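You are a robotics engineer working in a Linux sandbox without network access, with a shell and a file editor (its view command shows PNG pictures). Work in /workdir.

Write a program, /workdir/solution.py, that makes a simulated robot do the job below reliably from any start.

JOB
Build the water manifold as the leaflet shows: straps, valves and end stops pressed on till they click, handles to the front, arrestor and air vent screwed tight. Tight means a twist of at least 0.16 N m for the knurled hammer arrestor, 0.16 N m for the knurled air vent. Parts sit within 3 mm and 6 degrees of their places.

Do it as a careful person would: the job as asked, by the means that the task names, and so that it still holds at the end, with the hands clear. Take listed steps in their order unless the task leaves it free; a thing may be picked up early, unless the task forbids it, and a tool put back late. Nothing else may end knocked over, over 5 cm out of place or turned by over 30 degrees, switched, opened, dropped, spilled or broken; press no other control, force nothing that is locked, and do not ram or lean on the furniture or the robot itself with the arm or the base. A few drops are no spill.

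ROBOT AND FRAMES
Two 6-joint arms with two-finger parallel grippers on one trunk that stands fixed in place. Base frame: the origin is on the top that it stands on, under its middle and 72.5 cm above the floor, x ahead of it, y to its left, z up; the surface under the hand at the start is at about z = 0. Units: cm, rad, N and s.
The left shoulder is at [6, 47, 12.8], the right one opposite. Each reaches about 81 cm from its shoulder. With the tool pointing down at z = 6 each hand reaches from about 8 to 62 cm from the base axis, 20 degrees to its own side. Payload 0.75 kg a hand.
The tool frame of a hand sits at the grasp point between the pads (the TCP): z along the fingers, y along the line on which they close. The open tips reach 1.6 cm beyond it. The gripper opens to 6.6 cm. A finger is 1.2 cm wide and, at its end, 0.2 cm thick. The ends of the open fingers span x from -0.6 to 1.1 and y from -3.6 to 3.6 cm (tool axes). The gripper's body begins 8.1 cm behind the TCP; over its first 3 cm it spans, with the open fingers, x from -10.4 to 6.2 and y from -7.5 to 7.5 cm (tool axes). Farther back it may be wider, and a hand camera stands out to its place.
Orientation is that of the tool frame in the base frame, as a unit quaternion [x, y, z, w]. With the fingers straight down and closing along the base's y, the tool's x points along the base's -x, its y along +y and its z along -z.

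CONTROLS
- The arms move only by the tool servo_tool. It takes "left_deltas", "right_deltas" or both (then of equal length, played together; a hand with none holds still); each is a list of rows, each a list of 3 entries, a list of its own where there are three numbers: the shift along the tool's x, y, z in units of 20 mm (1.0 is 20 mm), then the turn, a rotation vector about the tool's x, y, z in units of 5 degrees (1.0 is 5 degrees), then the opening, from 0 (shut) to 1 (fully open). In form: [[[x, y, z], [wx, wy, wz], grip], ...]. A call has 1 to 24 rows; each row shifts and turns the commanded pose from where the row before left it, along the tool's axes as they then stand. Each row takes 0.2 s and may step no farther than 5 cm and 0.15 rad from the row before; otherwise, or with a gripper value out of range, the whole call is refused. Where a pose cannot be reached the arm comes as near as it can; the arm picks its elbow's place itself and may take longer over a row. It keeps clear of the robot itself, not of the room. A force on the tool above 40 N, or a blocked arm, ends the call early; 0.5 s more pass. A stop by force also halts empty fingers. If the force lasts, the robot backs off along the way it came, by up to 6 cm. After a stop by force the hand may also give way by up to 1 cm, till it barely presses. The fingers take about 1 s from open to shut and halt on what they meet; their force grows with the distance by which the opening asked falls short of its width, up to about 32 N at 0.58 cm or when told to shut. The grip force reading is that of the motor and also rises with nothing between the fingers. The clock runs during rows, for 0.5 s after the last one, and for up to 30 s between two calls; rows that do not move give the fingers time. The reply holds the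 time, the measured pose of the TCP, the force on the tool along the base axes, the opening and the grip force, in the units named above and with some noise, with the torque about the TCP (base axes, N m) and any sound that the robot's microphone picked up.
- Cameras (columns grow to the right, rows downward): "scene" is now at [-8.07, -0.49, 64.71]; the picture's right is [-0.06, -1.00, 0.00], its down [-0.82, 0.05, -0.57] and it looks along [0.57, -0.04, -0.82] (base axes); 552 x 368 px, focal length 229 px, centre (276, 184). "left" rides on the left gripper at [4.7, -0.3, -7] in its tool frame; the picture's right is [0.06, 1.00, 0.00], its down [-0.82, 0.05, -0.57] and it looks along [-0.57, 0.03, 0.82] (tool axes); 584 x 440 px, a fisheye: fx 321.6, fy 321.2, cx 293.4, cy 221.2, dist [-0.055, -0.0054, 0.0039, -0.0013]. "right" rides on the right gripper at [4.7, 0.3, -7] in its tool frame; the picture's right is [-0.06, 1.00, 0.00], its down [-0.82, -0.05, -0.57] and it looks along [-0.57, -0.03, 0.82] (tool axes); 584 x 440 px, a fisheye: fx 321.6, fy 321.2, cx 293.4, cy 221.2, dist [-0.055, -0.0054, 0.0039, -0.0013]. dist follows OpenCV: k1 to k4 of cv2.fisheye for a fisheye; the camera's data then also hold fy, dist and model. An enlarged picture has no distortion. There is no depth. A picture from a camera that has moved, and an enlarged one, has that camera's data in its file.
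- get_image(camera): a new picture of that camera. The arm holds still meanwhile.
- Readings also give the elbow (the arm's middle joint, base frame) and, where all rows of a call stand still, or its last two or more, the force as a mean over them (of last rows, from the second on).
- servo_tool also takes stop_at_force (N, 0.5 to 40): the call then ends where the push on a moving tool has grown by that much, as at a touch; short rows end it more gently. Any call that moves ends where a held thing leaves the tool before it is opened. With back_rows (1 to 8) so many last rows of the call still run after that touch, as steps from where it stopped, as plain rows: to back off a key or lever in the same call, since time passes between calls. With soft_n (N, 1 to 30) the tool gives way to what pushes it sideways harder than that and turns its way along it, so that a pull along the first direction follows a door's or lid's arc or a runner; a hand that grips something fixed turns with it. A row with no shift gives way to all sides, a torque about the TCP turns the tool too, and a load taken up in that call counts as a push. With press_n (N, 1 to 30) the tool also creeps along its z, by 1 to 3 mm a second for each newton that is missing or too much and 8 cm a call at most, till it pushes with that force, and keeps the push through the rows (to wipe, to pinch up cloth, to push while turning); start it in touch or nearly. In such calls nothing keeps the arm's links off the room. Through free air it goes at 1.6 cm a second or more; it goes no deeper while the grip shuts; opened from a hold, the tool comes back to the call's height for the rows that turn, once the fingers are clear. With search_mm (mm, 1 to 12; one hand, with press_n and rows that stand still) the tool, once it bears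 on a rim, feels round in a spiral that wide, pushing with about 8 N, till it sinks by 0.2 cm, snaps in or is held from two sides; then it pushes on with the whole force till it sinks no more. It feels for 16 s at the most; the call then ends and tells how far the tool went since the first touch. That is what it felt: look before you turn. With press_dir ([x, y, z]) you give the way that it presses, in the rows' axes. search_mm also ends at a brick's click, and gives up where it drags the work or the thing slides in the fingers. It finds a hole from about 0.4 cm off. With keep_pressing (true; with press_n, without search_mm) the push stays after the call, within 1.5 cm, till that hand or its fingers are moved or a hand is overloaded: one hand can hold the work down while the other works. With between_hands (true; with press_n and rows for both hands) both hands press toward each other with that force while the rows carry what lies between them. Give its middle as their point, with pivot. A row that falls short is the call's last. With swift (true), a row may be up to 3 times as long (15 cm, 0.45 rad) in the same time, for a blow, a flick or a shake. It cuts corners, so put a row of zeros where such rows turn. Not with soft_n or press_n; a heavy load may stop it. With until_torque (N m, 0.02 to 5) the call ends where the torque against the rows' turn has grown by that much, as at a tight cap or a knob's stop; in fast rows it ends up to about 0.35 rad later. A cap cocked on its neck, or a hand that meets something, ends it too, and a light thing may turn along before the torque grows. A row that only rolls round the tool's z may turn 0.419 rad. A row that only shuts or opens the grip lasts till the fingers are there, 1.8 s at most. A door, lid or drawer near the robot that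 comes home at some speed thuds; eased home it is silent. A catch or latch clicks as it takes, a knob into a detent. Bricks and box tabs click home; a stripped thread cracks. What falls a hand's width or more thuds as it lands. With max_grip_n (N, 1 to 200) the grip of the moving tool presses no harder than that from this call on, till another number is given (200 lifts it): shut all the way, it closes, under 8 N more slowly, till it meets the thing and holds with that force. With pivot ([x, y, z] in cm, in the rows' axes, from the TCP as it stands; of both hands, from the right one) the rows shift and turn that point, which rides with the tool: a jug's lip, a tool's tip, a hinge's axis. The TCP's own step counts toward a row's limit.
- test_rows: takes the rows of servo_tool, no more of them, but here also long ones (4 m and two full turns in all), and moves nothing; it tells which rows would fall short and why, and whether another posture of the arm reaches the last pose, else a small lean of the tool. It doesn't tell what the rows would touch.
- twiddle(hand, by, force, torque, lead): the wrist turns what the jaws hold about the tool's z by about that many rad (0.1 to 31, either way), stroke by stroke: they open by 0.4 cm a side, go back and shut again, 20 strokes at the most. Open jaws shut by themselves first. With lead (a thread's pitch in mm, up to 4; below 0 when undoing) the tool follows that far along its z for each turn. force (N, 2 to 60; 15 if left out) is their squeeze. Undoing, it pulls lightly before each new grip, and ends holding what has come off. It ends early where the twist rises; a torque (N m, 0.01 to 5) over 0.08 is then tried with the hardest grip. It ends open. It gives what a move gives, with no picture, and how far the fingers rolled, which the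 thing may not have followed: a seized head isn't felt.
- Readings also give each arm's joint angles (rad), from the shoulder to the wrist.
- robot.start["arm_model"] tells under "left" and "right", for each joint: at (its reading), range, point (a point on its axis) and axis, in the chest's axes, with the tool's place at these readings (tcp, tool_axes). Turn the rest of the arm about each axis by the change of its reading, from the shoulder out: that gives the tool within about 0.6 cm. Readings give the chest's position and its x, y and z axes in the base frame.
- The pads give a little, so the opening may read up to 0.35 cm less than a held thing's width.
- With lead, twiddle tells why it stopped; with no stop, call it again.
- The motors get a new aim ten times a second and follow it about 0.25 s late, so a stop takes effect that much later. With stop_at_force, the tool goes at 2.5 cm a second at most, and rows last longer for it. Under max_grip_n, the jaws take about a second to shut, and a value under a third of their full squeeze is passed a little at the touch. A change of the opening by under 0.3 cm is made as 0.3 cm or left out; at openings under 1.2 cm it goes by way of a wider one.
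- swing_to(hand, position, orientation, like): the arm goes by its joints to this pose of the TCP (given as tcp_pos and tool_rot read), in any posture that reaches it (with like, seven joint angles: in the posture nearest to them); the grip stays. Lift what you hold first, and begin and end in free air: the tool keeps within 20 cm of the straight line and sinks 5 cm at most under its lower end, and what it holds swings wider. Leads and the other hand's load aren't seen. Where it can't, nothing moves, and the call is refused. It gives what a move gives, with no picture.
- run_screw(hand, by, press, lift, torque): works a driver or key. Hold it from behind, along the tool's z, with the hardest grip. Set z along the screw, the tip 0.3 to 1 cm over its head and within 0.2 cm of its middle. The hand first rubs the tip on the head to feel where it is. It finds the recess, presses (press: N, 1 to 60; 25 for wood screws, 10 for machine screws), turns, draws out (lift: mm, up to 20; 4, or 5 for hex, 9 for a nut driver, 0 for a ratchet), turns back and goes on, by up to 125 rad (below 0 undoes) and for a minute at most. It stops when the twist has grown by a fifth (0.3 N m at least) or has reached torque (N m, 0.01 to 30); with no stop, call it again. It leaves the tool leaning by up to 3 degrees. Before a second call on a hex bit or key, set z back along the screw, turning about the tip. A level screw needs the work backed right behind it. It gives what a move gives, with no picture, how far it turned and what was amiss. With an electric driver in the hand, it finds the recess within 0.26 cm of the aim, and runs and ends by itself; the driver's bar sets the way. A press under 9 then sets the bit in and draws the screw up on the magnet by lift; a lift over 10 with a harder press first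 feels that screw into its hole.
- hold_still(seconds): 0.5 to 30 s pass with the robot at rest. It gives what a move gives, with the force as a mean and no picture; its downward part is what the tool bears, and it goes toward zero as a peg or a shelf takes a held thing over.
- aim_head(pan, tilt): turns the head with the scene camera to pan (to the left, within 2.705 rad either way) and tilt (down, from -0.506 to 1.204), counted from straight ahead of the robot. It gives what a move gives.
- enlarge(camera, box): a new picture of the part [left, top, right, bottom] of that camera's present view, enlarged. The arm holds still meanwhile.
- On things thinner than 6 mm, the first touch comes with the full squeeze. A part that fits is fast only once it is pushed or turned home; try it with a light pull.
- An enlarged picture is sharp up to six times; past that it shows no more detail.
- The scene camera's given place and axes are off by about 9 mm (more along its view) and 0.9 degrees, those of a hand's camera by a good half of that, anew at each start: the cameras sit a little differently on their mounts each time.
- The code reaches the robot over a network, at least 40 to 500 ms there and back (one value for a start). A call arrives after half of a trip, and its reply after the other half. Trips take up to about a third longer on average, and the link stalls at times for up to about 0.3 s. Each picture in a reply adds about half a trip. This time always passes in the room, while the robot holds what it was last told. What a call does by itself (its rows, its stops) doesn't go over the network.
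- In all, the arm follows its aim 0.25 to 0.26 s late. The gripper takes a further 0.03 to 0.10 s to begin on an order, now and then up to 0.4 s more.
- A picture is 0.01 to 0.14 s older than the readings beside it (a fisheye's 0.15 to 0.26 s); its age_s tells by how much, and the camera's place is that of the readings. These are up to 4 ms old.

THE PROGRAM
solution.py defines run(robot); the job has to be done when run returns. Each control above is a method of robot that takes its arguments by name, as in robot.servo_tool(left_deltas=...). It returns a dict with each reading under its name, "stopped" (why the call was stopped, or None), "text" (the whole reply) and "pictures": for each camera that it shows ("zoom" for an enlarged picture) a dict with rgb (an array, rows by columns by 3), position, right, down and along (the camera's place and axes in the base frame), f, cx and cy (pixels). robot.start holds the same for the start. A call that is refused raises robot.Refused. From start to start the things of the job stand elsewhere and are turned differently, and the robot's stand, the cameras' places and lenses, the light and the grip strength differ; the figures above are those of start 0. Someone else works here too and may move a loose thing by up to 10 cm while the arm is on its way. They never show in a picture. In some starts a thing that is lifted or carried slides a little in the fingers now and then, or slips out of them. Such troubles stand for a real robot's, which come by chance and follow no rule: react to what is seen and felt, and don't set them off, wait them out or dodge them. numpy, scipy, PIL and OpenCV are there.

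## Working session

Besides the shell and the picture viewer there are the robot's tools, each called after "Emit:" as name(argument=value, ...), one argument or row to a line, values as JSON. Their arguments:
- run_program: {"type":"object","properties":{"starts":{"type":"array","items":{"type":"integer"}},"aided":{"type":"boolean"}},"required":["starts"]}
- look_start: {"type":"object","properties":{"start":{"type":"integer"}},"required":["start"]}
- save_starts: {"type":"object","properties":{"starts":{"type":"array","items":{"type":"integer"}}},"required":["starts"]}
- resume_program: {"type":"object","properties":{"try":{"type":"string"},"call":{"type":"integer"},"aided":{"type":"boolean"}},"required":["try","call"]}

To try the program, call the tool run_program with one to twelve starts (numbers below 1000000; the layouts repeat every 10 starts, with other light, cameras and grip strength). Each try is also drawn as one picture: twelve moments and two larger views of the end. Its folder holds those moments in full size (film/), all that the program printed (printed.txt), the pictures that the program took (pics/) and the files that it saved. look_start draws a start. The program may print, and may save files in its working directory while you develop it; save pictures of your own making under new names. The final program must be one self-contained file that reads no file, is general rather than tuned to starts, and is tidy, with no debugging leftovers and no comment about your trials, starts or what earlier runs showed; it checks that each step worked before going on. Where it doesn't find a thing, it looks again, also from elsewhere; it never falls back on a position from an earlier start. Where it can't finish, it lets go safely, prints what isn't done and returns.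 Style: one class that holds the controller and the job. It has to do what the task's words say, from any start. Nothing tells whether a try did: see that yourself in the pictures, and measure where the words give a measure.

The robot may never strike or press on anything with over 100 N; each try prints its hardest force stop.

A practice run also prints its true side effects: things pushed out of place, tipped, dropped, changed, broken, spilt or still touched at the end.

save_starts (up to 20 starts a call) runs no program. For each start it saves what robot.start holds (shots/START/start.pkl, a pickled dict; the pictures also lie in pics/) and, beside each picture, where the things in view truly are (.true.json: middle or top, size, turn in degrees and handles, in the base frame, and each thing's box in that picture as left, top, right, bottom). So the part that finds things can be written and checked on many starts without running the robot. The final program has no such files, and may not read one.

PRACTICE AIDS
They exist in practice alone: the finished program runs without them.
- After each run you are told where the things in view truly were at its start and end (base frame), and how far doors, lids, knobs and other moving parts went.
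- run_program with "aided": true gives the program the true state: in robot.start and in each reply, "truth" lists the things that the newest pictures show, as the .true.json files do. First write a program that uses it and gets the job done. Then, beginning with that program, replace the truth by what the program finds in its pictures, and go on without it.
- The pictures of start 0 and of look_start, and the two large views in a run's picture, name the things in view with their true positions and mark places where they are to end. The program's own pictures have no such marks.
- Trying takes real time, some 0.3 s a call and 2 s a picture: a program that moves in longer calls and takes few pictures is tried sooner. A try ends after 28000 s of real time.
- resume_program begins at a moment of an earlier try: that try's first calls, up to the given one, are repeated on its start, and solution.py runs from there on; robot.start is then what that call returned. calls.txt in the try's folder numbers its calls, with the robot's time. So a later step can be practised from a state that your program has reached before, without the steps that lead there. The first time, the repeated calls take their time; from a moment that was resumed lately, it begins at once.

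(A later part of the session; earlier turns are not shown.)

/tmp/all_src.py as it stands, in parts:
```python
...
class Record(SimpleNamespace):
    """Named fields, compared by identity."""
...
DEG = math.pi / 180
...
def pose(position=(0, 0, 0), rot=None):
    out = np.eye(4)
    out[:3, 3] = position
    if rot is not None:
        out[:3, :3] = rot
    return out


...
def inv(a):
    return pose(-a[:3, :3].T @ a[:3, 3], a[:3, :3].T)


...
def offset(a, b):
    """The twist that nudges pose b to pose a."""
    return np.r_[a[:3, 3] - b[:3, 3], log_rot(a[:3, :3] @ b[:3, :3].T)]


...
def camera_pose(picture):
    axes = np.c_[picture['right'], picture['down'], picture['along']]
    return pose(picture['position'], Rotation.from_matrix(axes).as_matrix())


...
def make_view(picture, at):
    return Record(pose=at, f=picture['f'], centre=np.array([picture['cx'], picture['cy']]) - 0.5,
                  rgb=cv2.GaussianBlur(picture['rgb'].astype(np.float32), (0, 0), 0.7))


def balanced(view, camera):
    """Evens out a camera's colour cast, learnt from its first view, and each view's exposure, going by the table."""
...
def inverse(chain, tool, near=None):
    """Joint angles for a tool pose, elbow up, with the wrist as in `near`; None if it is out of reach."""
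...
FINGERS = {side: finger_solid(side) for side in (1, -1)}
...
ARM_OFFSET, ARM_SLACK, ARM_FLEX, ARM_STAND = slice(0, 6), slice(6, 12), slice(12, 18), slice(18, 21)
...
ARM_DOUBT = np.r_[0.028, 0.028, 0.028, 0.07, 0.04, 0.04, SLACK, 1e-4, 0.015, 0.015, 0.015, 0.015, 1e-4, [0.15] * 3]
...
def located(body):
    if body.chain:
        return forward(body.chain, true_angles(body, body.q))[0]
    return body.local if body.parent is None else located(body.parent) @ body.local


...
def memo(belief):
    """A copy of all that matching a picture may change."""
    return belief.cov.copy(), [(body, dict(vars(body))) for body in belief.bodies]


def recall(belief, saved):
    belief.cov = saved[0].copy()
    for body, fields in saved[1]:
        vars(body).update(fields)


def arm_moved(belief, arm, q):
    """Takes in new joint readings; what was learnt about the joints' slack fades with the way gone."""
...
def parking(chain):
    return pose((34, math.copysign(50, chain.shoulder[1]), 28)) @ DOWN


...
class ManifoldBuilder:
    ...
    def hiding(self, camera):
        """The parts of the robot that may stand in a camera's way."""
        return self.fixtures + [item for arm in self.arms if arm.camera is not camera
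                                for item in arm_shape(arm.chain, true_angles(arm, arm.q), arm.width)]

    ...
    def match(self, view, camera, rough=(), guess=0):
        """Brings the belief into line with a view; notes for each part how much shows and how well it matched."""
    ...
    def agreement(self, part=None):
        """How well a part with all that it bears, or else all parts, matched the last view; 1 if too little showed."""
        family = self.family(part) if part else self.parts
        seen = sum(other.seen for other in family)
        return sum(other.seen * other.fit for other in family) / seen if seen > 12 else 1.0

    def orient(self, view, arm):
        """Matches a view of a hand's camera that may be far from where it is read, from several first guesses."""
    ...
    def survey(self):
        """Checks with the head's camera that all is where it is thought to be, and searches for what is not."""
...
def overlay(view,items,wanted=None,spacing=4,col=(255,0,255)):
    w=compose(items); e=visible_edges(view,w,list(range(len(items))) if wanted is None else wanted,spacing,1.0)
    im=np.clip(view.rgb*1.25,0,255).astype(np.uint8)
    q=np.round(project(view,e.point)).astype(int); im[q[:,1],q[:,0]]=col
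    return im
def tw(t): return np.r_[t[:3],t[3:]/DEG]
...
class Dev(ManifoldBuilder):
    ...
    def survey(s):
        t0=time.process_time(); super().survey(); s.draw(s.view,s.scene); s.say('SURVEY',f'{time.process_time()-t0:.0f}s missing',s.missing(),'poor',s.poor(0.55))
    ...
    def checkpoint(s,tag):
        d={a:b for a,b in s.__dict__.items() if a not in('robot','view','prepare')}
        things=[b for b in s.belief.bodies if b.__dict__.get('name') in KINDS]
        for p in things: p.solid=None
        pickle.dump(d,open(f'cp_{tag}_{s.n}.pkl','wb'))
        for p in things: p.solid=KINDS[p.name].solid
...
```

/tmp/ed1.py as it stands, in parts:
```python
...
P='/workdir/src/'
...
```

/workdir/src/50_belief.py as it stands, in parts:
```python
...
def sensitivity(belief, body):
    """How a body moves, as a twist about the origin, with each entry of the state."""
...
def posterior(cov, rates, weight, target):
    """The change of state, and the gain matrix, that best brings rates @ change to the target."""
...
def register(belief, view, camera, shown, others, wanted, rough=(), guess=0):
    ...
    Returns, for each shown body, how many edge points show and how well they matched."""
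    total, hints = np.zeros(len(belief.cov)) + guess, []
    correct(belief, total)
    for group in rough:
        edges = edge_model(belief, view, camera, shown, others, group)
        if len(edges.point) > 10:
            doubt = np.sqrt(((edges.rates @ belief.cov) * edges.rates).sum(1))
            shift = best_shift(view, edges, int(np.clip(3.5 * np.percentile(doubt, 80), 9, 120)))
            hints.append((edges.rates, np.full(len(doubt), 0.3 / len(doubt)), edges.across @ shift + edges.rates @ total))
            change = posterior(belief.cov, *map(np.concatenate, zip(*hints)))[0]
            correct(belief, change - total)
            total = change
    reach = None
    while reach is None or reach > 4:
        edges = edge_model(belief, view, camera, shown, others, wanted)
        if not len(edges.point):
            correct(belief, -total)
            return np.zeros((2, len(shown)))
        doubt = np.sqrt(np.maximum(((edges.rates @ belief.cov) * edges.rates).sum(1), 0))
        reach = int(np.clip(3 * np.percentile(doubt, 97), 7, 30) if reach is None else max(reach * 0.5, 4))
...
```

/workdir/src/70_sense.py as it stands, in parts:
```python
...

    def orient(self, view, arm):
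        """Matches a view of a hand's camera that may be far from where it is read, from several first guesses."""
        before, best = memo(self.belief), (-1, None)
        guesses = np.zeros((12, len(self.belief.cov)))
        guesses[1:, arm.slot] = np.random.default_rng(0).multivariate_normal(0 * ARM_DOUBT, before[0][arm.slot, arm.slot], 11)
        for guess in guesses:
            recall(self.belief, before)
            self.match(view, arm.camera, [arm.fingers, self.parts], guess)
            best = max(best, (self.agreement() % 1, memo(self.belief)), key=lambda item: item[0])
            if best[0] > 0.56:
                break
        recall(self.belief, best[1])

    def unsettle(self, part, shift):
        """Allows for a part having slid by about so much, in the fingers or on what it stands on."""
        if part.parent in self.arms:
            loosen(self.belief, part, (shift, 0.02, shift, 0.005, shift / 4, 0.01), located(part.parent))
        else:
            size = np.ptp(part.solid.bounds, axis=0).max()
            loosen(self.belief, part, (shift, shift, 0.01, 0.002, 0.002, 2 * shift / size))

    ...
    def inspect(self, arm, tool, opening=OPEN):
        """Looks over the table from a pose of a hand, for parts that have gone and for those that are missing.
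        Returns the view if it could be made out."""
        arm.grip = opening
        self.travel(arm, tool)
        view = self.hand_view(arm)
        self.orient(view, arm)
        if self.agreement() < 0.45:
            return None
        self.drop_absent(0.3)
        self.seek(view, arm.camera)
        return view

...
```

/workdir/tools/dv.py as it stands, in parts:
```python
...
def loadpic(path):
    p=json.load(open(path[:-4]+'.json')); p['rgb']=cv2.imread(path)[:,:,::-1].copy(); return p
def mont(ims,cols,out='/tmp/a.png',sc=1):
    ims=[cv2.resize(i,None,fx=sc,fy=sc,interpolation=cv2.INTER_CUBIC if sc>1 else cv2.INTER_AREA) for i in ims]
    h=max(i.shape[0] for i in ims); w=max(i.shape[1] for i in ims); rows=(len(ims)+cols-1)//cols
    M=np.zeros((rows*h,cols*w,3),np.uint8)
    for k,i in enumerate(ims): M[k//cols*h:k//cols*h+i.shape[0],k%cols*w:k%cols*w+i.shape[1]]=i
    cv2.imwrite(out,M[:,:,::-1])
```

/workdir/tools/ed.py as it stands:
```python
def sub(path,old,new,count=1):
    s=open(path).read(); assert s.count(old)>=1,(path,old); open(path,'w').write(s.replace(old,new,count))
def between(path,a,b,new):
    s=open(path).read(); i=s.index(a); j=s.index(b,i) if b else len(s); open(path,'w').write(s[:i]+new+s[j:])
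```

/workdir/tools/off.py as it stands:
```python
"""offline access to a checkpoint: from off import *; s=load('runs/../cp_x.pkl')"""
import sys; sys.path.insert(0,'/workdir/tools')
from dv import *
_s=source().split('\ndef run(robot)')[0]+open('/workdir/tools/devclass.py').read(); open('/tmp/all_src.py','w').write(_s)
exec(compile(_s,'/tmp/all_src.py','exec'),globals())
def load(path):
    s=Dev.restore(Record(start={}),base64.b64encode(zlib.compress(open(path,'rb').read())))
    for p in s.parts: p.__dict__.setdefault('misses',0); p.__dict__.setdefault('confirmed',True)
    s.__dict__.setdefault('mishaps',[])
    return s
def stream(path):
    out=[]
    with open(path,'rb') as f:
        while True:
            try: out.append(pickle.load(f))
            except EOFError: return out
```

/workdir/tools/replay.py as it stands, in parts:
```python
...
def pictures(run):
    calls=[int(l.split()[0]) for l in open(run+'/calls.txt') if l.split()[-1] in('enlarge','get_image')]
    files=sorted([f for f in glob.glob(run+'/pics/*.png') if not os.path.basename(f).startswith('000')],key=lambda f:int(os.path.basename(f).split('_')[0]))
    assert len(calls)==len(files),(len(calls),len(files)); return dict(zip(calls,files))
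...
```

View /tmp/m.png

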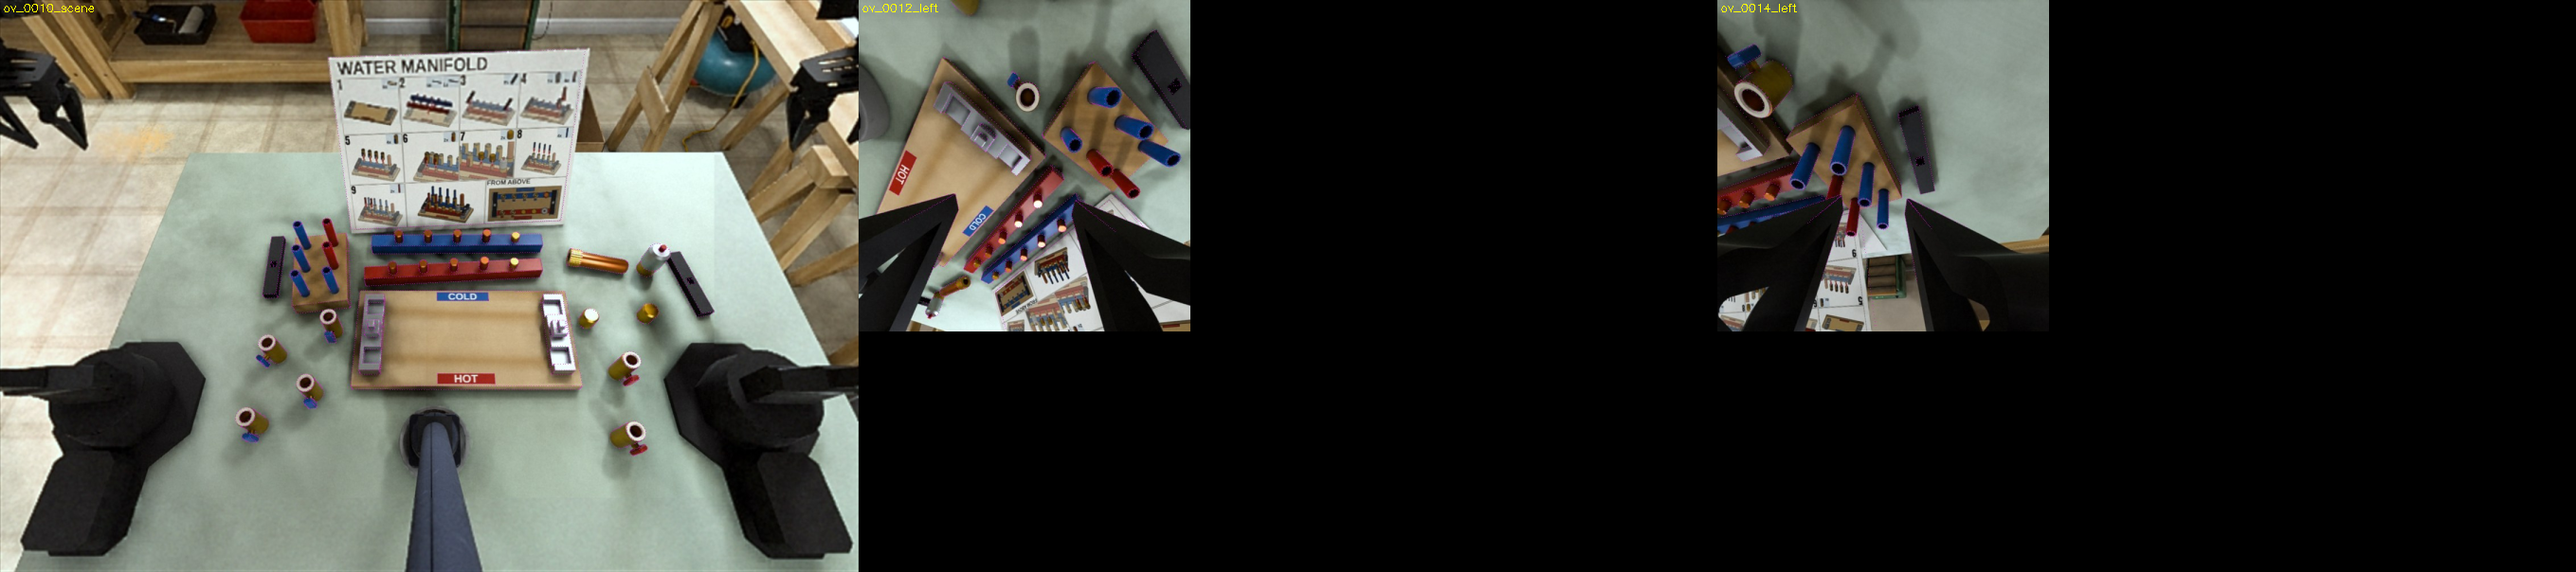

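```bash
cd /workdir && cat tools/replay.py; cat tools/rec.py; ls runs/038_start187/pics | head -40; head -30 runs/038_start187/calls.txt | cut -c1-200
```

```text
"""replay.py: make ex_*.pkl files from the recorded hand pictures of a run"""
import sys; sys.path.insert(0,'/workdir/tools')
from off import *
ST=pickle.load(open('/workdir/shots/0/start.pkl','rb')); S0=Dev(Record(start=ST))
def pictures(run):
    calls=[int(l.split()[0]) for l in open(run+'/calls.txt') if l.split()[-1] in('enlarge','get_image')]
    files=sorted([f for f in glob.glob(run+'/pics/*.png') if not os.path.basename(f).startswith('000')],key=lambda f:int(os.path.basename(f).split('_')[0]))
    assert len(calls)==len(files),(len(calls),len(files)); return dict(zip(calls,files))
def make(run,cp,name,calls,spot,out):
    s=load(f'{run}/{cp}.pkl'); P=pictures(run); views=[]
    for a in s.arms:
        if a.load: s.forget(a.load)
        arm_moved(s.belief,a,inverse(a.nominal,parking(a.nominal)))
    for p in list(s.loose()):
        if p.name==name and np.linalg.norm((middle_of(p)-spot)[:2])<5: s.forget(p)
    for c in calls:
        side=glob.glob(f'{run}/ov_{c:04d}_*')[0].split('_')[-1][:-4]; k=int(side=='right'); arm=s.arms[k]; pic=loadpic(P[c])
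        arm_moved(s.belief,arm,inverse(arm.nominal,camera_pose(pic)@inv(S0.arms[k].camera.local))); arm.width=6.6
        for f,sd in zip(arm.fingers,FINGERS): f.local=pose(Y*sd*3.3)
        v=balanced(make_view(pic,located(arm.camera)),arm.camera); s.orient(v,arm); print(c,side,round(s.agreement(),2)); views.append(v)
        arm_moved(s.belief,arm,inverse(arm.nominal,parking(arm.nominal)))
    pickle.dump(dict(spot=np.array(spot),missing=[name],parts=[(p.name,located(p),p in s.loose()) for p in s.parts],truth=None,
        views=[dict(pose=v.pose,f=v.f,centre=v.centre,robot=v.robot,rgb=cv2.imencode('.png',np.clip(v.rgb*200,0,65535).astype(np.uint16))[1]) for v in views]),open(out,'wb'))
if __name__=='__main__':
    os.makedirs('/workdir/ex',exist_ok=True); os.chdir('/workdir/ex'); R='/workdir/runs/035_start'
    0 and make(R+'161','cp_01_73','blue bar',[48,50,52],(37,-2,0),'a_bar161.pkl')
    make(R+'169','cp_05_240','vent',[237,230,252],(28,-16,0),'b_vent169.pkl')
    make(R+'169','cp_09_532','blue valve',[419,421,490],(18.5,5,0),'c_trough169.pkl')
    make(R+'169','cp_20_1076','red pipe',[1066,1074,1085],(29,20,0),'d_pipe169.pkl')
import sys; sys.path.insert(0,'/workdir/tools')
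from off import *
NAMES={'blue manifold bar':'blue bar','red manifold bar':'red bar','blue pex pipe':'blue pipe','red pex pipe':'red pipe','blue shut-off valve':'blue valve','red shut-off valve':'red valve','knurled hammer arrestor':'arrestor','brass end stop':'end stop'}
def truth(k):
    T=[]
    for f in glob.glob(f'/workdir/shots/{k%10}/pics/*.true.json'):
        for t in json.load(open(f))['things']:
            n=NAMES.get(t['name'],t['name'])
            if not any(n==m and np.linalg.norm(np.array(t['centre'])-c)<0.5 for m,c in T): T.append((n,np.array(t['centre'])))
    return T
def recs(): return sorted(glob.glob('/workdir/runs/*/rec.pkl'),key=lambda f:int(f.split('start')[1].split('/')[0])%10)
def opened(f):
    st,R=pickle.load(open(f,'rb'))
    R=[(c,r,dict(p,rgb=cv2.imdecode(p['rgb'],1))) for c,r,p in R]
    k=int(f.split('start')[1].split('/')[0]); return k,st,R
def feed(s,R):
    it=iter(R)
    def pic(*a):
        c,r,p=next(it); s.take_in(r); return p
    s.picture=pic
os.makedirs('/tmp/rec',exist_ok=True); os.chdir('/tmp/rec')
def populate(s,k,doubt=0.25):
    for n,at in pickle.load(open('/workdir/layouts.pkl','rb'))[k%10]:
        p=s.add_part(n,at,None,ON_TABLE*doubt)
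        if n=='board': s.seats[0].part,s.seats[0].done=p,True
def old(k):
    L=pickle.load(open(f'/workdir/runs/009_start{k}/log.pkl','rb'))['log']; st=pickle.load(open(f'/workdir/shots/{k%10}/start.pkl','rb'))
    return k,st,[('scene',l['r'],l['pic']) for l in L[:5]]
def everything():
    for f in recs(): yield lambda f=f: opened(f)
    for k in range(10,20): yield lambda k=k: old(k)
000_left.json
000_left.png
000_right.json
000_right.png
000_scene.json
000_scene.png
008_scene.json
008_scene.png
009_zoom.json
009_zoom.png
010_zoom.json
010_zoom.png
011_zoom.json
011_zoom.png
012_zoom.json
012_zoom.png
015_zoom.json
015_zoom.png
017_zoom.json
017_zoom.png
021_zoom.json
021_zoom.png
024_zoom.json
024_zoom.png
027_zoom.json
027_zoom.png
030_zoom.json
030_zoom.png
034_zoom.json
034_zoom.png
038_zoom.json
038_zoom.png
043_zoom.json
043_zoom.png
050_zoom.json
050_zoom.png
055_zoom.json
055_zoom.png
059_zoom.json
059_zoom.png
1 1.4 s swing_to
2 5.8 s servo_tool
3 6.8 s swing_to
4 9.9 s servo_tool
5 11.3 s aim_head
6 11.7 s get_image
7 12.2 s enlarge
8 12.6 s enlarge
9 13.1 s enlarge
10 13.5 s enlarge
11 44.8 s servo_tool
12 45.0 s enlarge
13 48.7 s servo_tool
14 49.1 s enlarge
15 52.9 s servo_tool
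16 56.8 s servo_tool
17 57.1 s enlarge
18 67.3 s servo_tool
19 67.6 s enlarge
20 74.2 s servo_tool
21 74.5 s enlarge
22 81.0 s servo_tool
23 81.4 s enlarge
24 89.7 s servo_tool
25 92.4 s servo_tool
26 92.7 s enlarge
27 102.4 s servo_tool
28 107.6 s servo_tool
29 107.9 s enlarge
30 117.1 s servo_tool
```

Emit:
save_starts(
  starts=[187],
)

```text
shots/187: start.pkl, pics/000_scene.true.json, pics/000_right.true.json, pics/000_left.true.json
```

```bash
cd /workdir && cat src/30_fit.py; cat tools/dv.py; cat runs/038_start187/pics/021_zoom.json
```

```text
# ---------------------------------------------------------------- matching models to pictures

# Per material, from TABLE to PAPER: the middle and half range of its hue, its saturations and its brightnesses.
LOOKS = np.array([(0, 180, 0, 0.19, 70, 999), (38, 8, 0.21, 0.56, 30, 205), (0, 180, 0, 0.2, 35, 999),
                  (216, 14, 0.3, 9, 12, 999), (4, 8, 0.3, 9, 15, 999), (43, 9, 0.53, 9, 22, 999),
                  (21, 10, 0.5, 9, 18, 999), (0, 180, 0, 0.2, 0, 65), (0, 180, 0, 0.24, 95, 999),
                  (0, 180, 0, 9, 0, 48), (0, 180, 0, 9, 0, 999)], np.float32)
TABLE_COLOUR = np.array([113, 124, 112], np.float32)


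def tones(rgb):
    """Hue, saturation and brightness; highlights get back some of the saturation that they lose."""
    rgb = np.ascontiguousarray(rgb, np.float32)
    bright = rgb.max(-1)
    saturation = (bright - rgb.min(-1)) / (bright + 15)
    saturation += np.maximum(saturation - 0.11, 0) * np.maximum(bright - 170, 0) / 22
    return np.stack([cv2.cvtColor(rgb, cv2.COLOR_RGB2HSV)[..., 0], saturation, bright], -1)


def likeness(tone, material):
    """How well colours suit materials, from 0 to 1. Glare suits any metal."""
    hue, span, dullest, purest, darkest, brightest = np.moveaxis(LOOKS[material], -1, 0)
    h, s, v = np.moveaxis(tone, -1, 0)
    away = (np.maximum(np.abs((h - hue + 180) % 360 - 180) - span, 0) / 4) ** 2
    away += ((s - np.clip(s, dullest, purest)) / 0.06) ** 2 + ((v - np.clip(v, darkest, brightest)) / (4 + v / 9)) ** 2
    return np.maximum(1 / (1 + away), np.isin(material, (BRASS, COPPER)) * np.clip((v - 170) / 30, 0, 0.8))


def make_view(picture, at):
    return Record(pose=at, f=picture['f'], centre=np.array([picture['cx'], picture['cy']]) - 0.5,
                  rgb=cv2.GaussianBlur(picture['rgb'].astype(np.float32), (0, 0), 0.7))


def balanced(view, camera):
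    """Evens out a camera's colour cast, learnt from its first view, and each view's exposure, going by the table."""
    pixels = pixel_grid(view.rgb, 6)
    rgb, spot = view.rgb[::6, ::6], on_level(view, pixels, 0)
    rgb = rgb[(np.abs(spot[..., :2] - (26, 0)) < (28, 44)).all(-1) & (rgb[..., 1] > 55)]
    tints = rgb / rgb[:, 1:2]
    if camera.tint is None:
        camera.tint = TABLE_COLOUR / TABLE_COLOUR[1]
        for span in (0.2, 0.1, 0.06, 0.04):
            near = np.abs(tints - camera.tint).max(1) < span
            camera.tint = np.median(tints[near], 0) if near.any() else camera.tint
    near = np.abs(tints - camera.tint).max(1) < 0.035
    if near.sum() > 0.06 * pixels[..., 0].size:
        camera.gain = (TABLE_COLOUR[1] / np.median(rgb[near, 1])) ** 0.7
    view.rgb *= TABLE_COLOUR / TABLE_COLOUR[1] / camera.tint * camera.gain
    view.tone = tones(view.rgb)
    return view


def visible_edges(view, world, wanted, spacing=6, clear=3.5):
    """The model edges of the wanted bodies that should show in the view, with the material on either side."""
    origin = view.pose[:3, 3]
    centre = apply(inv(view.pose), world.middle)
    near = np.linalg.norm(centre[:, :2], axis=1) - world.radius * 2.5 < centre[:, 2] * 1000 / view.f
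    point, tangent, piece = outline(world, origin, spacing / view.f, np.isin(world.owner[:-1], wanted) & near)
    pixel = project(view, point)
    keep = in_frame(view, pixel, 6) & ((point - origin) @ view.pose[:3, 2] > 2)
    point, tangent, piece, pixel = point[keep], tangent[keep], piece[keep], pixel[keep]
    distance = np.linalg.norm(point - origin, axis=1)
    keep = cast(world, origin, unit(point - origin))[1] > distance - 0.03
    point, tangent, piece, pixel, distance = point[keep], tangent[keep], piece[keep], pixel[keep], distance[keep]
    along = unit(project(view, point + tangent * 0.01) - pixel)
    across = along[:, ::-1] * (1, -1)
    probes = pixel[:, None] + across[:, None] * np.array([-clear, -0.4, 0.4, clear])[:, None]
    met, far, normal = cast(world, origin, rays_through(view, probes.reshape(-1, 2)))
    met, far, normal = met.reshape(-1, 4), far.reshape(-1, 4), normal.reshape(-1, 4, 3)
    material = world.material[met]
    step = np.abs(far[:, 1] - far[:, 2]) > 0.5
    crease = (normal[:, 1] * normal[:, 2]).sum(1) < 0.5
    differ = material[:, 1] != material[:, 2]
    keep = (differ | step | crease) & (met[:, 1:3] == piece[:, None]).any(1)
    keep &= (material[:, 0] == material[:, 1]) & (material[:, 3] == material[:, 2])
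    keep &= (material >= 0).all(1)
    keep &= differ | ((normal[:, :2].prod(1).sum(1) > 0.8) & (normal[:, 2:].prod(1).sum(1) > 0.8))
    return Record(point=point[keep], across=across[keep], sides=material[keep, 1:3], piece=piece[keep],
                  owner=world.owner[piece[keep]], weight=np.where(differ, 1.0, 0.35)[keep])


def edge_candidates(view, edges, reach, count=4):
    """The likeliest places of each model edge in the picture, as offsets across it, and their merits."""
    pad = 4
    steps = np.arange(-reach - pad, reach + pad + 1)
    line = project(view, edges.point)[:, None] + edges.across[:, None] * steps[:, None]
    along = (edges.across[:, ::-1] * (1, -1))[:, None]
    rgb = sum(sample(view.rgb, line + along * k) for k in (-1.5, 0, 1.5)) / 3
    tone = tones(rgb)
    slope = np.linalg.norm(rgb[:, 2:] - rgb[:, :-2], axis=2)
    before, at, after = (slope[:, pad - 1 + k:slope.shape[1] - pad + 1 + k] for k in (-1, 0, 1))
    first, second = tone[:, 1:-2 * pad + 1], tone[:, 2 * pad - 1:-1]
    contrast = at / (rgb[:, pad:-pad].mean(2) + 30)
    merit = contrast ** 2 / (contrast ** 2 + 0.08 ** 2) * (at > before) * (at >= after)
    merit *= np.sqrt(likeness(first, edges.sides[:, :1]) * likeness(second, edges.sides[:, 1:]))
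    merit *= in_frame(view, line[:, pad:-pad], 3) * (0.5 + 0.5 * np.minimum(contrast / 0.4, 1))
    place = steps[pad:-pad] + np.clip(0.5 * (after - before) / np.maximum(2 * at - before - after, 1e-3), -0.5, 0.5)
    best = np.argsort(-merit, axis=1)[:, :count]
    return np.take_along_axis(place, best, 1), np.take_along_axis(merit, best, 1)


def edge_gradient(view, edges):
    """How many pixels each edge point moves across its edge per cm of shift."""
    local = apply(inv(view.pose), edges.point)
    flat = local[:, :2] / local[:, 2:]
    return np.c_[edges.across, -(edges.across * flat).sum(1)] * view.f / local[:, 2:] @ view.pose[:3, :3].T


def best_shift(view, edges, reach):
    """The shift in pixels that puts the most model edges between the right colours."""
    keep = np.flatnonzero(edges.sides[:, 0] != edges.sides[:, 1])
    keep = keep[::len(keep) // 400 + 1]
    if len(keep) < 8:
        return np.zeros(2)
    pixel, across, sides = project(view, edges.point[keep]), edges.across[keep], edges.sides[keep]
    steps = np.arange(-reach, reach + 1, 3)
    shifts = np.stack(np.meshgrid(steps, steps), -1).reshape(-1, 2)
    score = np.zeros(len(shifts))
    for material in np.unique(sides):
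        like = likeness(view.tone, material)
        for side, sign in ((0, 1), (1, -1)):
            mine = sides[:, side] == material
            if mine.any():
                at, out = pixel[mine, None] + shifts, across[mine, None] * 3.5 * sign
                score += (sample(like, at - out) - sample(like, at + out)).sum(0)
    return shifts[np.argmax(score * (1 - 0.15 * (shifts ** 2).sum(1) / reach ** 2))]


def soft_match(place, merit, predicted, blur):
    """Weighs each edge's candidates by merit and nearness: the pull on the edge and its weight."""
    gap = place - predicted[:, None]
    share = merit * np.exp(-0.5 * (gap / blur) ** 2)
    total = share.sum(1)
    return (share * gap).sum(1) / (total + 1e-12), total / (total + 0.15)
import sys,json,glob,pickle,os,time
def source(upto=99):
    return ''.join(open(f).read() for f in sorted(glob.glob('/workdir/src/*.py')) if int(os.path.basename(f)[:2])<=upto)
def load_src(ns,upto=99):
    s=source(upto); open('/tmp/all_src.py','w').write(s); exec(compile(s,'/tmp/all_src.py','exec'),ns)
import numpy as np, cv2
np.set_printoptions(precision=2,suppress=True,linewidth=220)
def loadpic(path):
    p=json.load(open(path[:-4]+'.json')); p['rgb']=cv2.imread(path)[:,:,::-1].copy(); return p
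def mont(ims,cols,out='/tmp/a.png',sc=1):
    ims=[cv2.resize(i,None,fx=sc,fy=sc,interpolation=cv2.INTER_CUBIC if sc>1 else cv2.INTER_AREA) for i in ims]
    h=max(i.shape[0] for i in ims); w=max(i.shape[1] for i in ims); rows=(len(ims)+cols-1)//cols
    M=np.zeros((rows*h,cols*w,3),np.uint8)
    for k,i in enumerate(ims): M[k//cols*h:k//cols*h+i.shape[0],k%cols*w:k%cols*w+i.shape[1]]=i
    cv2.imwrite(out,M[:,:,::-1])
{"position": [18.67, -17.07, 29.82], "right": [-0.7233, 0.6905, 0.0039], "down": [0.5648, 0.5884, 0.5786], "along": [0.3972, 0.4207, -0.8156], "f": 310.2, "cx": 295.1, "cy": 395.5, "age_s": 0.18}
```

```bash
cd /workdir && cat > tools/prep.py <<'EOF'
"""prep.py RUN_DIR [n]: replays the survey and the first n hand views of a recorded run"""
import sys; sys.path.insert(0,'/workdir/tools')
from replay import *
def begin(run,cache=True):
    k=int(run.split('start')[1].strip('/')); P=pictures(run); calls=sorted(P); cp=f'/tmp/prep_{k}.pkl'
    f=f'/workdir/shots/{k}/start.pkl'; st=pickle.load(open(f,'rb')); s0=Dev(Record(start=st))
    if cache and os.path.exists(cp): s=load(cp)
    else:
        s=Dev(Record(start=st))
        for a in s.arms: arm_moved(s.belief,a,inverse(a.nominal,parking(a.nominal)))
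        it=iter(calls[:5]); s.picture=lambda *a: loadpic(P[next(it)]); s.survey(); del s.picture
        s.checkpoint('P'); os.rename('cp_P_0.pkl',cp)
    return s,s0,[(c,P[c]) for c in calls[5:]]
def place(s,s0,path,side,width):
    k=int(side=='right'); arm=s.arms[k]; pic=loadpic(path)
    for a in s.arms:
        if a is not arm: arm_moved(s.belief,a,inverse(a.nominal,parking(a.nominal)))
    arm_moved(s.belief,arm,inverse(arm.nominal,camera_pose(pic)@inv(s0.arms[k].camera.local))); arm.width=width
    for f,sd in zip(arm.fingers,FINGERS): f.local=pose(Y*sd*width/2)
    return arm,balanced(make_view(pic,located(arm.camera)),arm.camera)
def drawn(s,v,arm):
    shown=s.shown(arm.camera); v.pose=located(arm.camera)
    return overlay(v,[(b.solid,located(b)) for b in shown]+s.hiding(arm.camera),list(range(len(shown))))
os.makedirs('/tmp/rec',exist_ok=True)
if __name__=='__main__':
    run=os.path.abspath(sys.argv[1]); os.chdir('/tmp/rec'); s,s0,V=begin(run); ims=[]
    for (c,f),side,w in zip(V,['left','left','right','right','right','right'],[6.6,3.6,6.6,3.6,6.6,6.6]):
        arm,v=place(s,s0,f,side,w); a=drawn(s,v,arm); t=time.time(); s.orient(v,arm)
        print(c,side,round(s.agreement(),2),f'{time.time()-t:.1f}s',arm.error[ARM_OFFSET]/DEG,'fingers',[(round(f.seen),round(f.fit,2)) for f in arm.fingers],arm.camera.tint,arm.camera.gain)
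        if side=='right': ims+=[a,drawn(s,v,arm)]
    mont(ims,4)
EOF
OMP_NUM_THREADS=1 python3 tools/prep.py runs/038_start187
```

```text
12 left 0.74 0.8s [-0.19  0.79 -1.01 -0.65 -3.18  2.  ] fingers [(57, np.float64(0.8)), (56, np.float64(0.84))] [0.97 1.   0.85] 1.2107633
14 left 0.69 0.5s [-0.24  1.41 -0.8  -0.71 -3.31  1.88] fingers [(61, np.float64(0.81)), (60, np.float64(0.83))] [0.97 1.   0.85] 1.0455261
17 right 0.16 10.2s [ 1.42  0.5  -2.18 -5.78 -2.24 -2.78] fingers [(59, np.float64(0.57)), (59, np.float64(0.83))] [0.97 1.   0.89] 0.98351365
19 right 0.13 6.3s [ 2.    0.51 -2.03 -6.43 -2.42 -2.6 ] fingers [(59, np.float64(0.65)), (62, np.float64(0.86))] [0.97 1.   0.89] 0.9469808
21 right 0.63 0.4s [ 3.67  2.65 -0.5  -9.12 -1.72  0.1 ] fingers [(58, np.float64(0.81)), (60, np.float64(0.86))] [0.97 1.   0.89] 1.0555172
23 right 0.13 3.5s [ 3.44  2.38 -0.82 -9.23 -1.82 -0.27] fingers [(60, np.float64(0.72)), (14, np.float64(0.86))] [0.97 1.   0.89] 0.9492384
```

View /tmp/a.png

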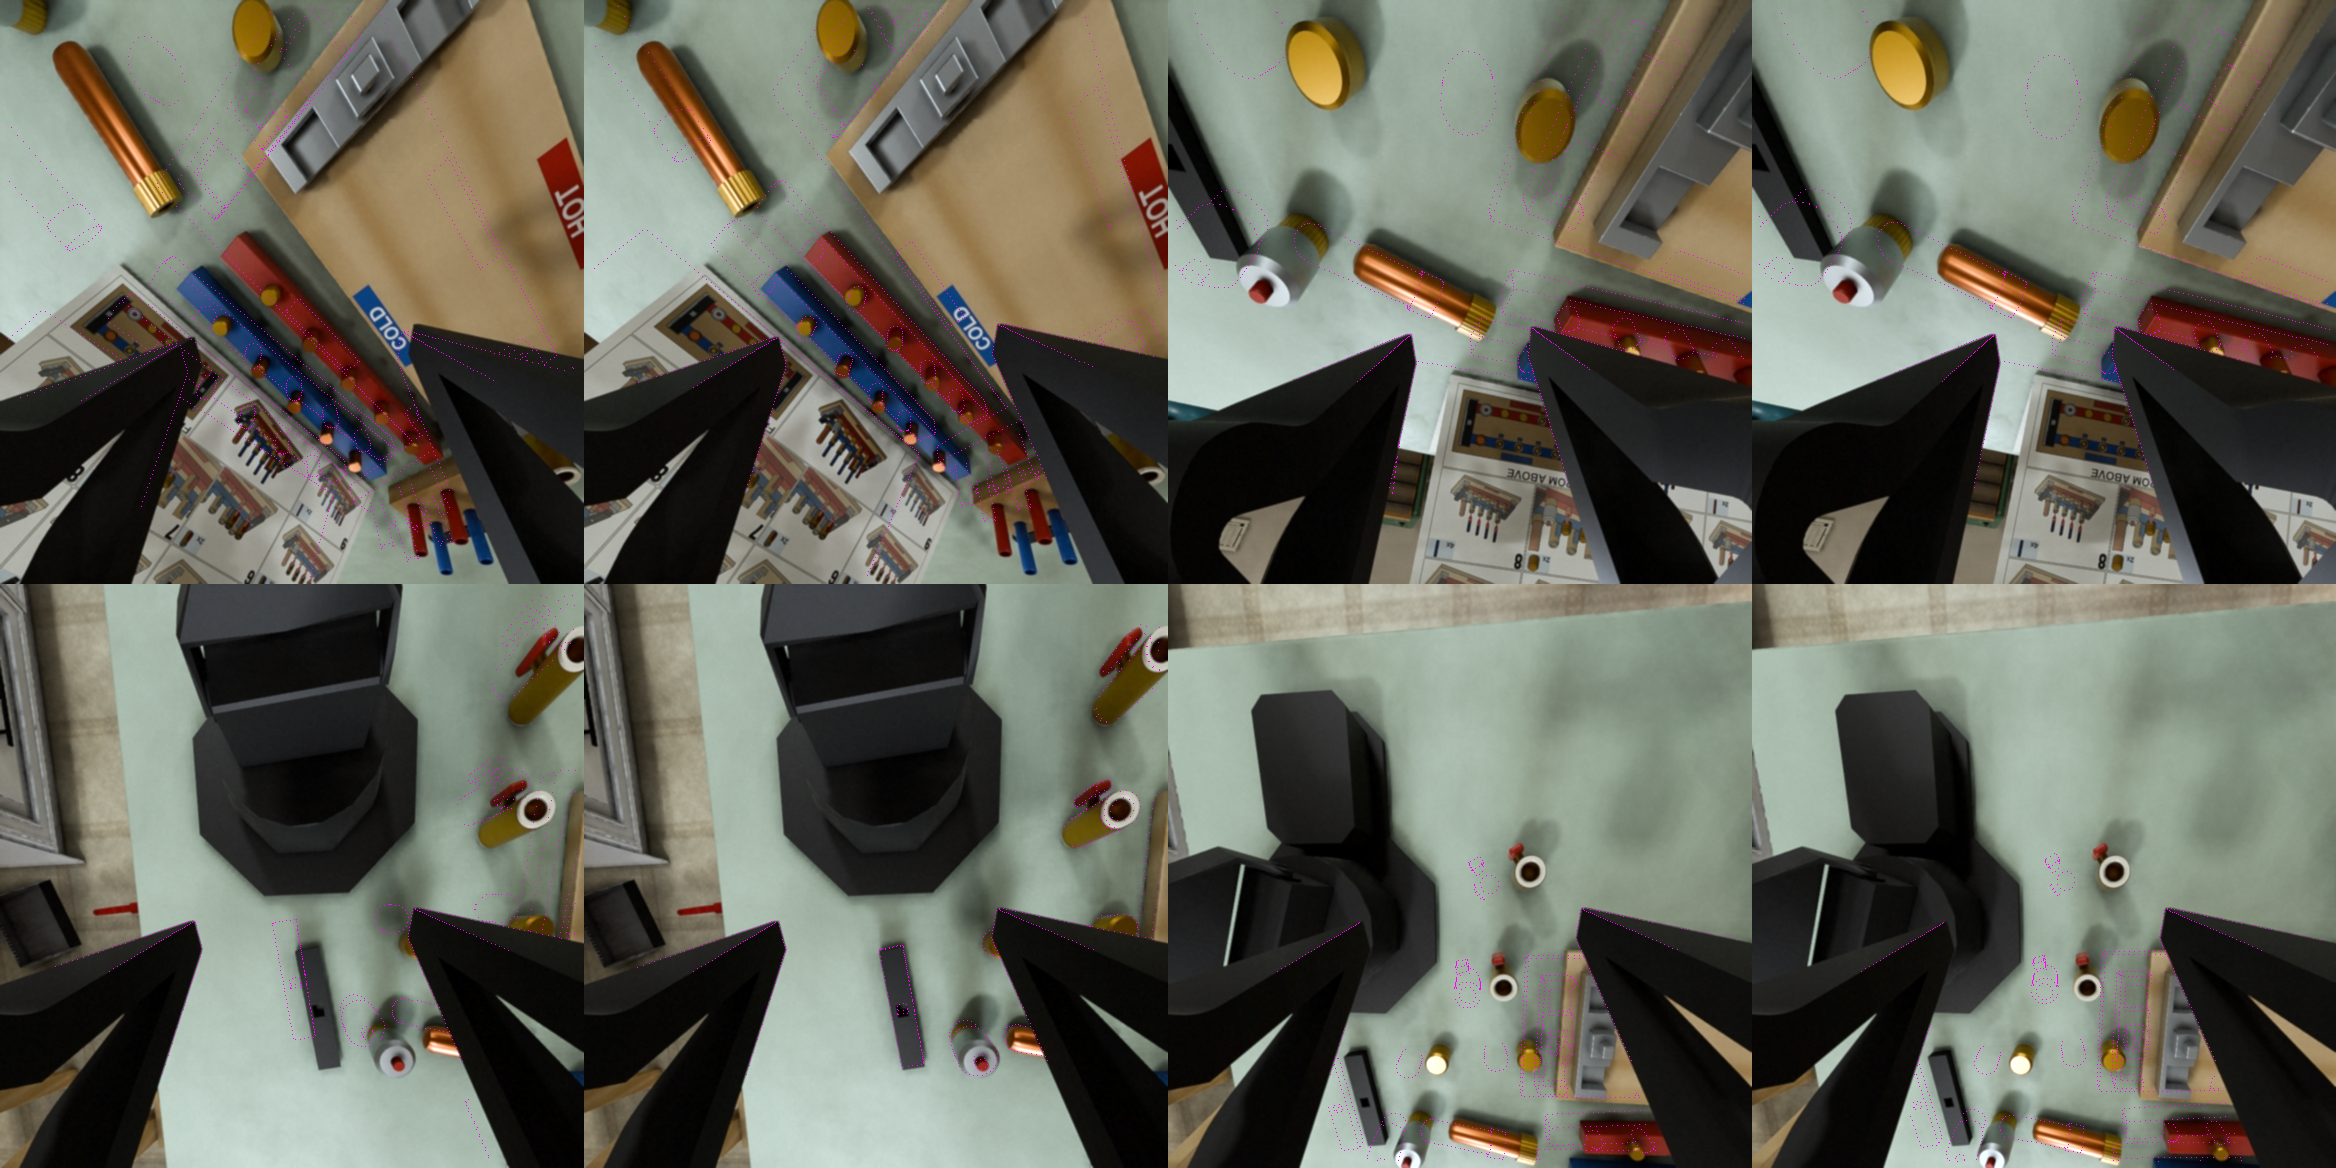

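```bash
cd /workdir && cat > /tmp/t17.py <<'EOF'
import sys; sys.path.insert(0,'/workdir/tools')
from prep import *
os.chdir('/tmp/rec'); s,s0,V=begin('/workdir/runs/038_start187')
for (c,f),side,w in zip(V[:2],['left','left'],[6.6,3.6]):
    arm,v=place(s,s0,f,side,w); s.orient(v,arm)
m0=memo(s.belief)
for (c,f),w in [(V[4],6.6),(V[5],6.6),(V[2],6.6),(V[3],3.6)]:
    arm,v=place(s,s0,f,'right',w); s.orient(v,arm); print(c,round(s.agreement(),2),arm.error[ARM_OFFSET]/DEG,arm.error[ARM_FLEX]/DEG)
true=arm.error.copy(); cam=arm.camera.local.copy()
arm,v=place(s,s0,V[2][1],'right',6.6); s.match(v,arm.camera); T=located(arm.camera)
recall(s.belief,m0)
arm,v=place(s,s0,V[2][1],'right',6.6); print('cam err',tw(offset(inv(located(arm.camera))@T,pose())))
before=memo(s.belief)
guesses = np.zeros((12, len(s.belief.cov)))
guesses[1:, arm.slot] = np.random.default_rng(0).multivariate_normal(0 * ARM_DOUBT, before[0][arm.slot, arm.slot], 11)
bs=best_shift
def spy(view,edges,reach):
    r=bs(view,edges,reach); print('    shift',r,reach,len(edges.point),'err',tw(offset(inv(located(arm.camera))@T,pose()))); return r
import off; off.best_shift=spy
for g in guesses:
    recall(s.belief,before); s.match(v,arm.camera,[arm.fingers,s.parts],g); print(round(s.agreement(),2),tw(offset(inv(located(arm.camera))@T,pose())))
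EOF
OMP_NUM_THREADS=1 python3 /tmp/t17.py
```

```text
21 0.73 [ 2.38  1.31 -1.11 -8.95  0.44  0.22] [ 0.    0.24 -0.27  0.02 -0.01  0.  ]
23 0.75 [ 1.73  0.84 -0.56 -8.94  1.15 -0.33] [ 0.   -0.12  0.26  0.31  0.28  0.  ]
17 0.72 [ 1.92  0.74 -0.64 -9.07  1.19 -0.14] [ 0.   -0.01  0.34  0.25  0.35  0.  ]
19 0.74 [ 1.96  0.87 -0.79 -9.13  1.25 -0.01] [ 0.   -0.17  0.48 -0.06 -0.    0.  ]
cam err [-1.44  0.46  0.36 -1.27 -6.68 -6.85]
    shift [14 -7] 58 145 err [-1.44  0.46  0.36 -1.27 -6.68 -6.85]
    shift [  9 -48] 120 987 err [-1.1   0.31  0.34 -1.24 -6.61 -6.82]
0.16 [-0.63 -1.46  0.17  4.96 -5.33 -1.34]
    shift [14 -7] 58 147 err [-1.95  1.07  1.88 -0.63 -8.64 -4.8 ]
    shift [  9 -48] 120 984 err [-1.1   0.31  0.34 -1.24 -6.61 -6.82]
0.16 [-0.66 -1.47  0.16  4.95 -5.27 -1.3 ]
    shift [14 -7] 58 140 err [ -2.39  -0.52   0.88   1.4   -9.71 -10.27]
    shift [  9 -48] 120 982 err [-1.1   0.32  0.34 -1.24 -6.61 -6.82]
0.16 [-0.66 -1.49  0.11  4.86 -5.25 -1.28]
    shift [14 -7] 58 140 err [-1.96  2.26  1.09 -7.1  -3.52 -5.72]
    shift [  9 -48] 120 990 err [-1.1   0.32  0.33 -1.24 -6.61 -6.82]
0.16 [-0.66 -1.46  0.14  4.95 -5.27 -1.29]
    shift [14 -7] 58 140 err [ -3.34  -0.11   0.47  -3.62 -10.1  -12.35]
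    shift [ 3 24] 120 986 err [-1.1   0.31  0.34 -1.24 -6.61 -6.82]
0.1 [-1.57  1.    0.07 -3.42 -5.6  -4.27]
    shift [14 -7] 58 141 err [ -3.3    1.45   2.26  -4.32 -12.81  -5.23]
    shift [  9 -48] 120 984 err [-1.1   0.31  0.34 -1.24 -6.61 -6.82]
0.16 [-0.65 -1.45  0.16  4.97 -5.28 -1.3 ]
    shift [14 -7] 58 144 err [ 0.33 -0.02 -0.76  1.57  0.98 -3.21]
    shift [  9 -48] 120 984 err [-1.1   0.31  0.35 -1.24 -6.61 -6.82]
0.16 [-0.68 -1.47  0.14  4.92 -5.23 -1.27]
    shift [14 -7] 58 147 err [-1.47  1.6  -0.64 -3.24 -5.3  -0.33]
    shift [ 3 24] 120 983 err [-1.1   0.31  0.34 -1.24 -6.61 -6.82]
0.09 [-1.75  0.95 -0.2  -3.52 -5.41 -4.04]
    shift [14 -7] 58 146 err [-1.3  -0.58  1.43  3.63 -6.39 -7.56]
    shift [  9 -48] 120 986 err [-1.1   0.31  0.34 -1.24 -6.61 -6.82]
0.16 [-0.67 -1.5   0.14  4.87 -5.26 -1.34]
    shift [14 -7] 58 143 err [-1.4  -0.17  1.45 -0.57 -5.73 -8.9 ]
    shift [  9 -48] 120 990 err [-1.1   0.31  0.34 -1.24 -6.61 -6.82]
0.16 [-0.67 -1.47  0.14  4.92 -5.25 -1.28]
    shift [14 -7] 58 144 err [ -1.01   1.79   0.35  -3.75  -9.04 -10.51]
    shift [ 3 24] 120 986 err [-1.1   0.32  0.33 -1.24 -6.61 -6.82]
0.09 [-1.55  1.01 -0.06 -3.41 -5.66 -4.23]
    shift [14 -7] 58 144 err [-1.28  0.62 -0.82 -5.04 -7.81 -8.11]
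    shift [  9 -48] 120 982 err [-1.1   0.32  0.34 -1.24 -6.61 -6.82]
0.16 [-0.6  -1.5   0.05  4.76 -5.29 -1.38]
```

```bash
cd /workdir && cat > /tmp/p.py <<'EOF'
import sys; sys.path.insert(0,'/workdir/tools')
from ed import *
S='/workdir/src/70_sense.py'; B='/workdir/src/50_belief.py'
between(S,"    def orient(self, view, arm):","    def unsettle",'''    def orient(self, view, arm):
        """Matches a view of a hand's camera that may be far from where it is read, from several first guesses
        at how it is rolled. Returns whether the view could be made out."""
        before = memo(self.belief)
        roll = view.pose[:3, 2] @ sensitivity(self.belief, arm.camera)[3:]
        deviation = self.belief.cov @ roll / math.sqrt(roll @ self.belief.cov @ roll)
        best = (0.45, before)
        for count in (0, 0.7, -0.7, 1.4, -1.4, 2.1, -2.1, 2.8, -2.8, 3.5, -3.5):
            self.match(view, arm.camera, [arm.fingers, self.parts], count * deviation)
            best = max(best, (self.agreement() % 1, memo(self.belief)), key=lambda item: item[0])
            recall(self.belief, before)
            if best[0] > 0.56:
                break
        recall(self.belief, best[1])
        view.pose = located(arm.camera)
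        return best[1] is not before

''')
sub(S,'''        self.orient(view, arm)
        if self.agreement() < 0.45:
            return None
''','''        if not self.orient(view, arm):
            return None
''')
sub(B,'''            hints.append((edges.rates, np.full(len(doubt), 0.3 / len(doubt)), edges.across @ shift + edges.rates @ total))
            change = posterior(belief.cov, *map(np.concatenate, zip(*hints)))[0]
''','''            hints.append((edges.rates, np.full(len(doubt), 0.3 / len(doubt)),
                          edges.across @ shift + edges.rates @ (total - guess)))
            change = guess + posterior(belief.cov, *map(np.concatenate, zip(*hints)))[0]
''')
EOF
python3 /tmp/p.py; sed -i 's/s.orient(v,arm)$/s.orient(v,arm)/' tools/prep.py; OMP_NUM_THREADS=1 python3 tools/prep.py runs/038_start187
```

```text
12 left 0.74 1.2s [-0.19  0.79 -1.01 -0.65 -3.18  2.  ] fingers [(57, np.float64(0.8)), (56, np.float64(0.84))] [0.97 1.   0.85] 1.2107633
14 left 0.69 0.8s [-0.24  1.41 -0.8  -0.71 -3.31  1.88] fingers [(61, np.float64(0.81)), (60, np.float64(0.83))] [0.97 1.   0.85] 1.0455261
17 right 0.72 3.1s [ 1.23  0.83 -0.45 -9.31  0.9  -1.13] fingers [(57, np.float64(0.72)), (59, np.float64(0.83))] [0.97 1.   0.89] 0.98351365
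19 right 0.74 0.7s [ 1.71  1.62 -0.17 -9.54  0.88 -0.2 ] fingers [(63, np.float64(0.8)), (63, np.float64(0.83))] [0.97 1.   0.89] 0.9453486
21 right 0.73 0.4s [ 1.69  1.08 -0.86 -9.1   0.98 -0.36] fingers [(56, np.float64(0.84)), (60, np.float64(0.86))] [0.97 1.   0.89] 1.056156
23 right 0.76 0.5s [ 1.95  0.99 -0.71 -9.1   1.29 -0.05] fingers [(57, np.float64(0.87)), (15, np.float64(0.87))] [0.97 1.   0.89] 0.9492384
```

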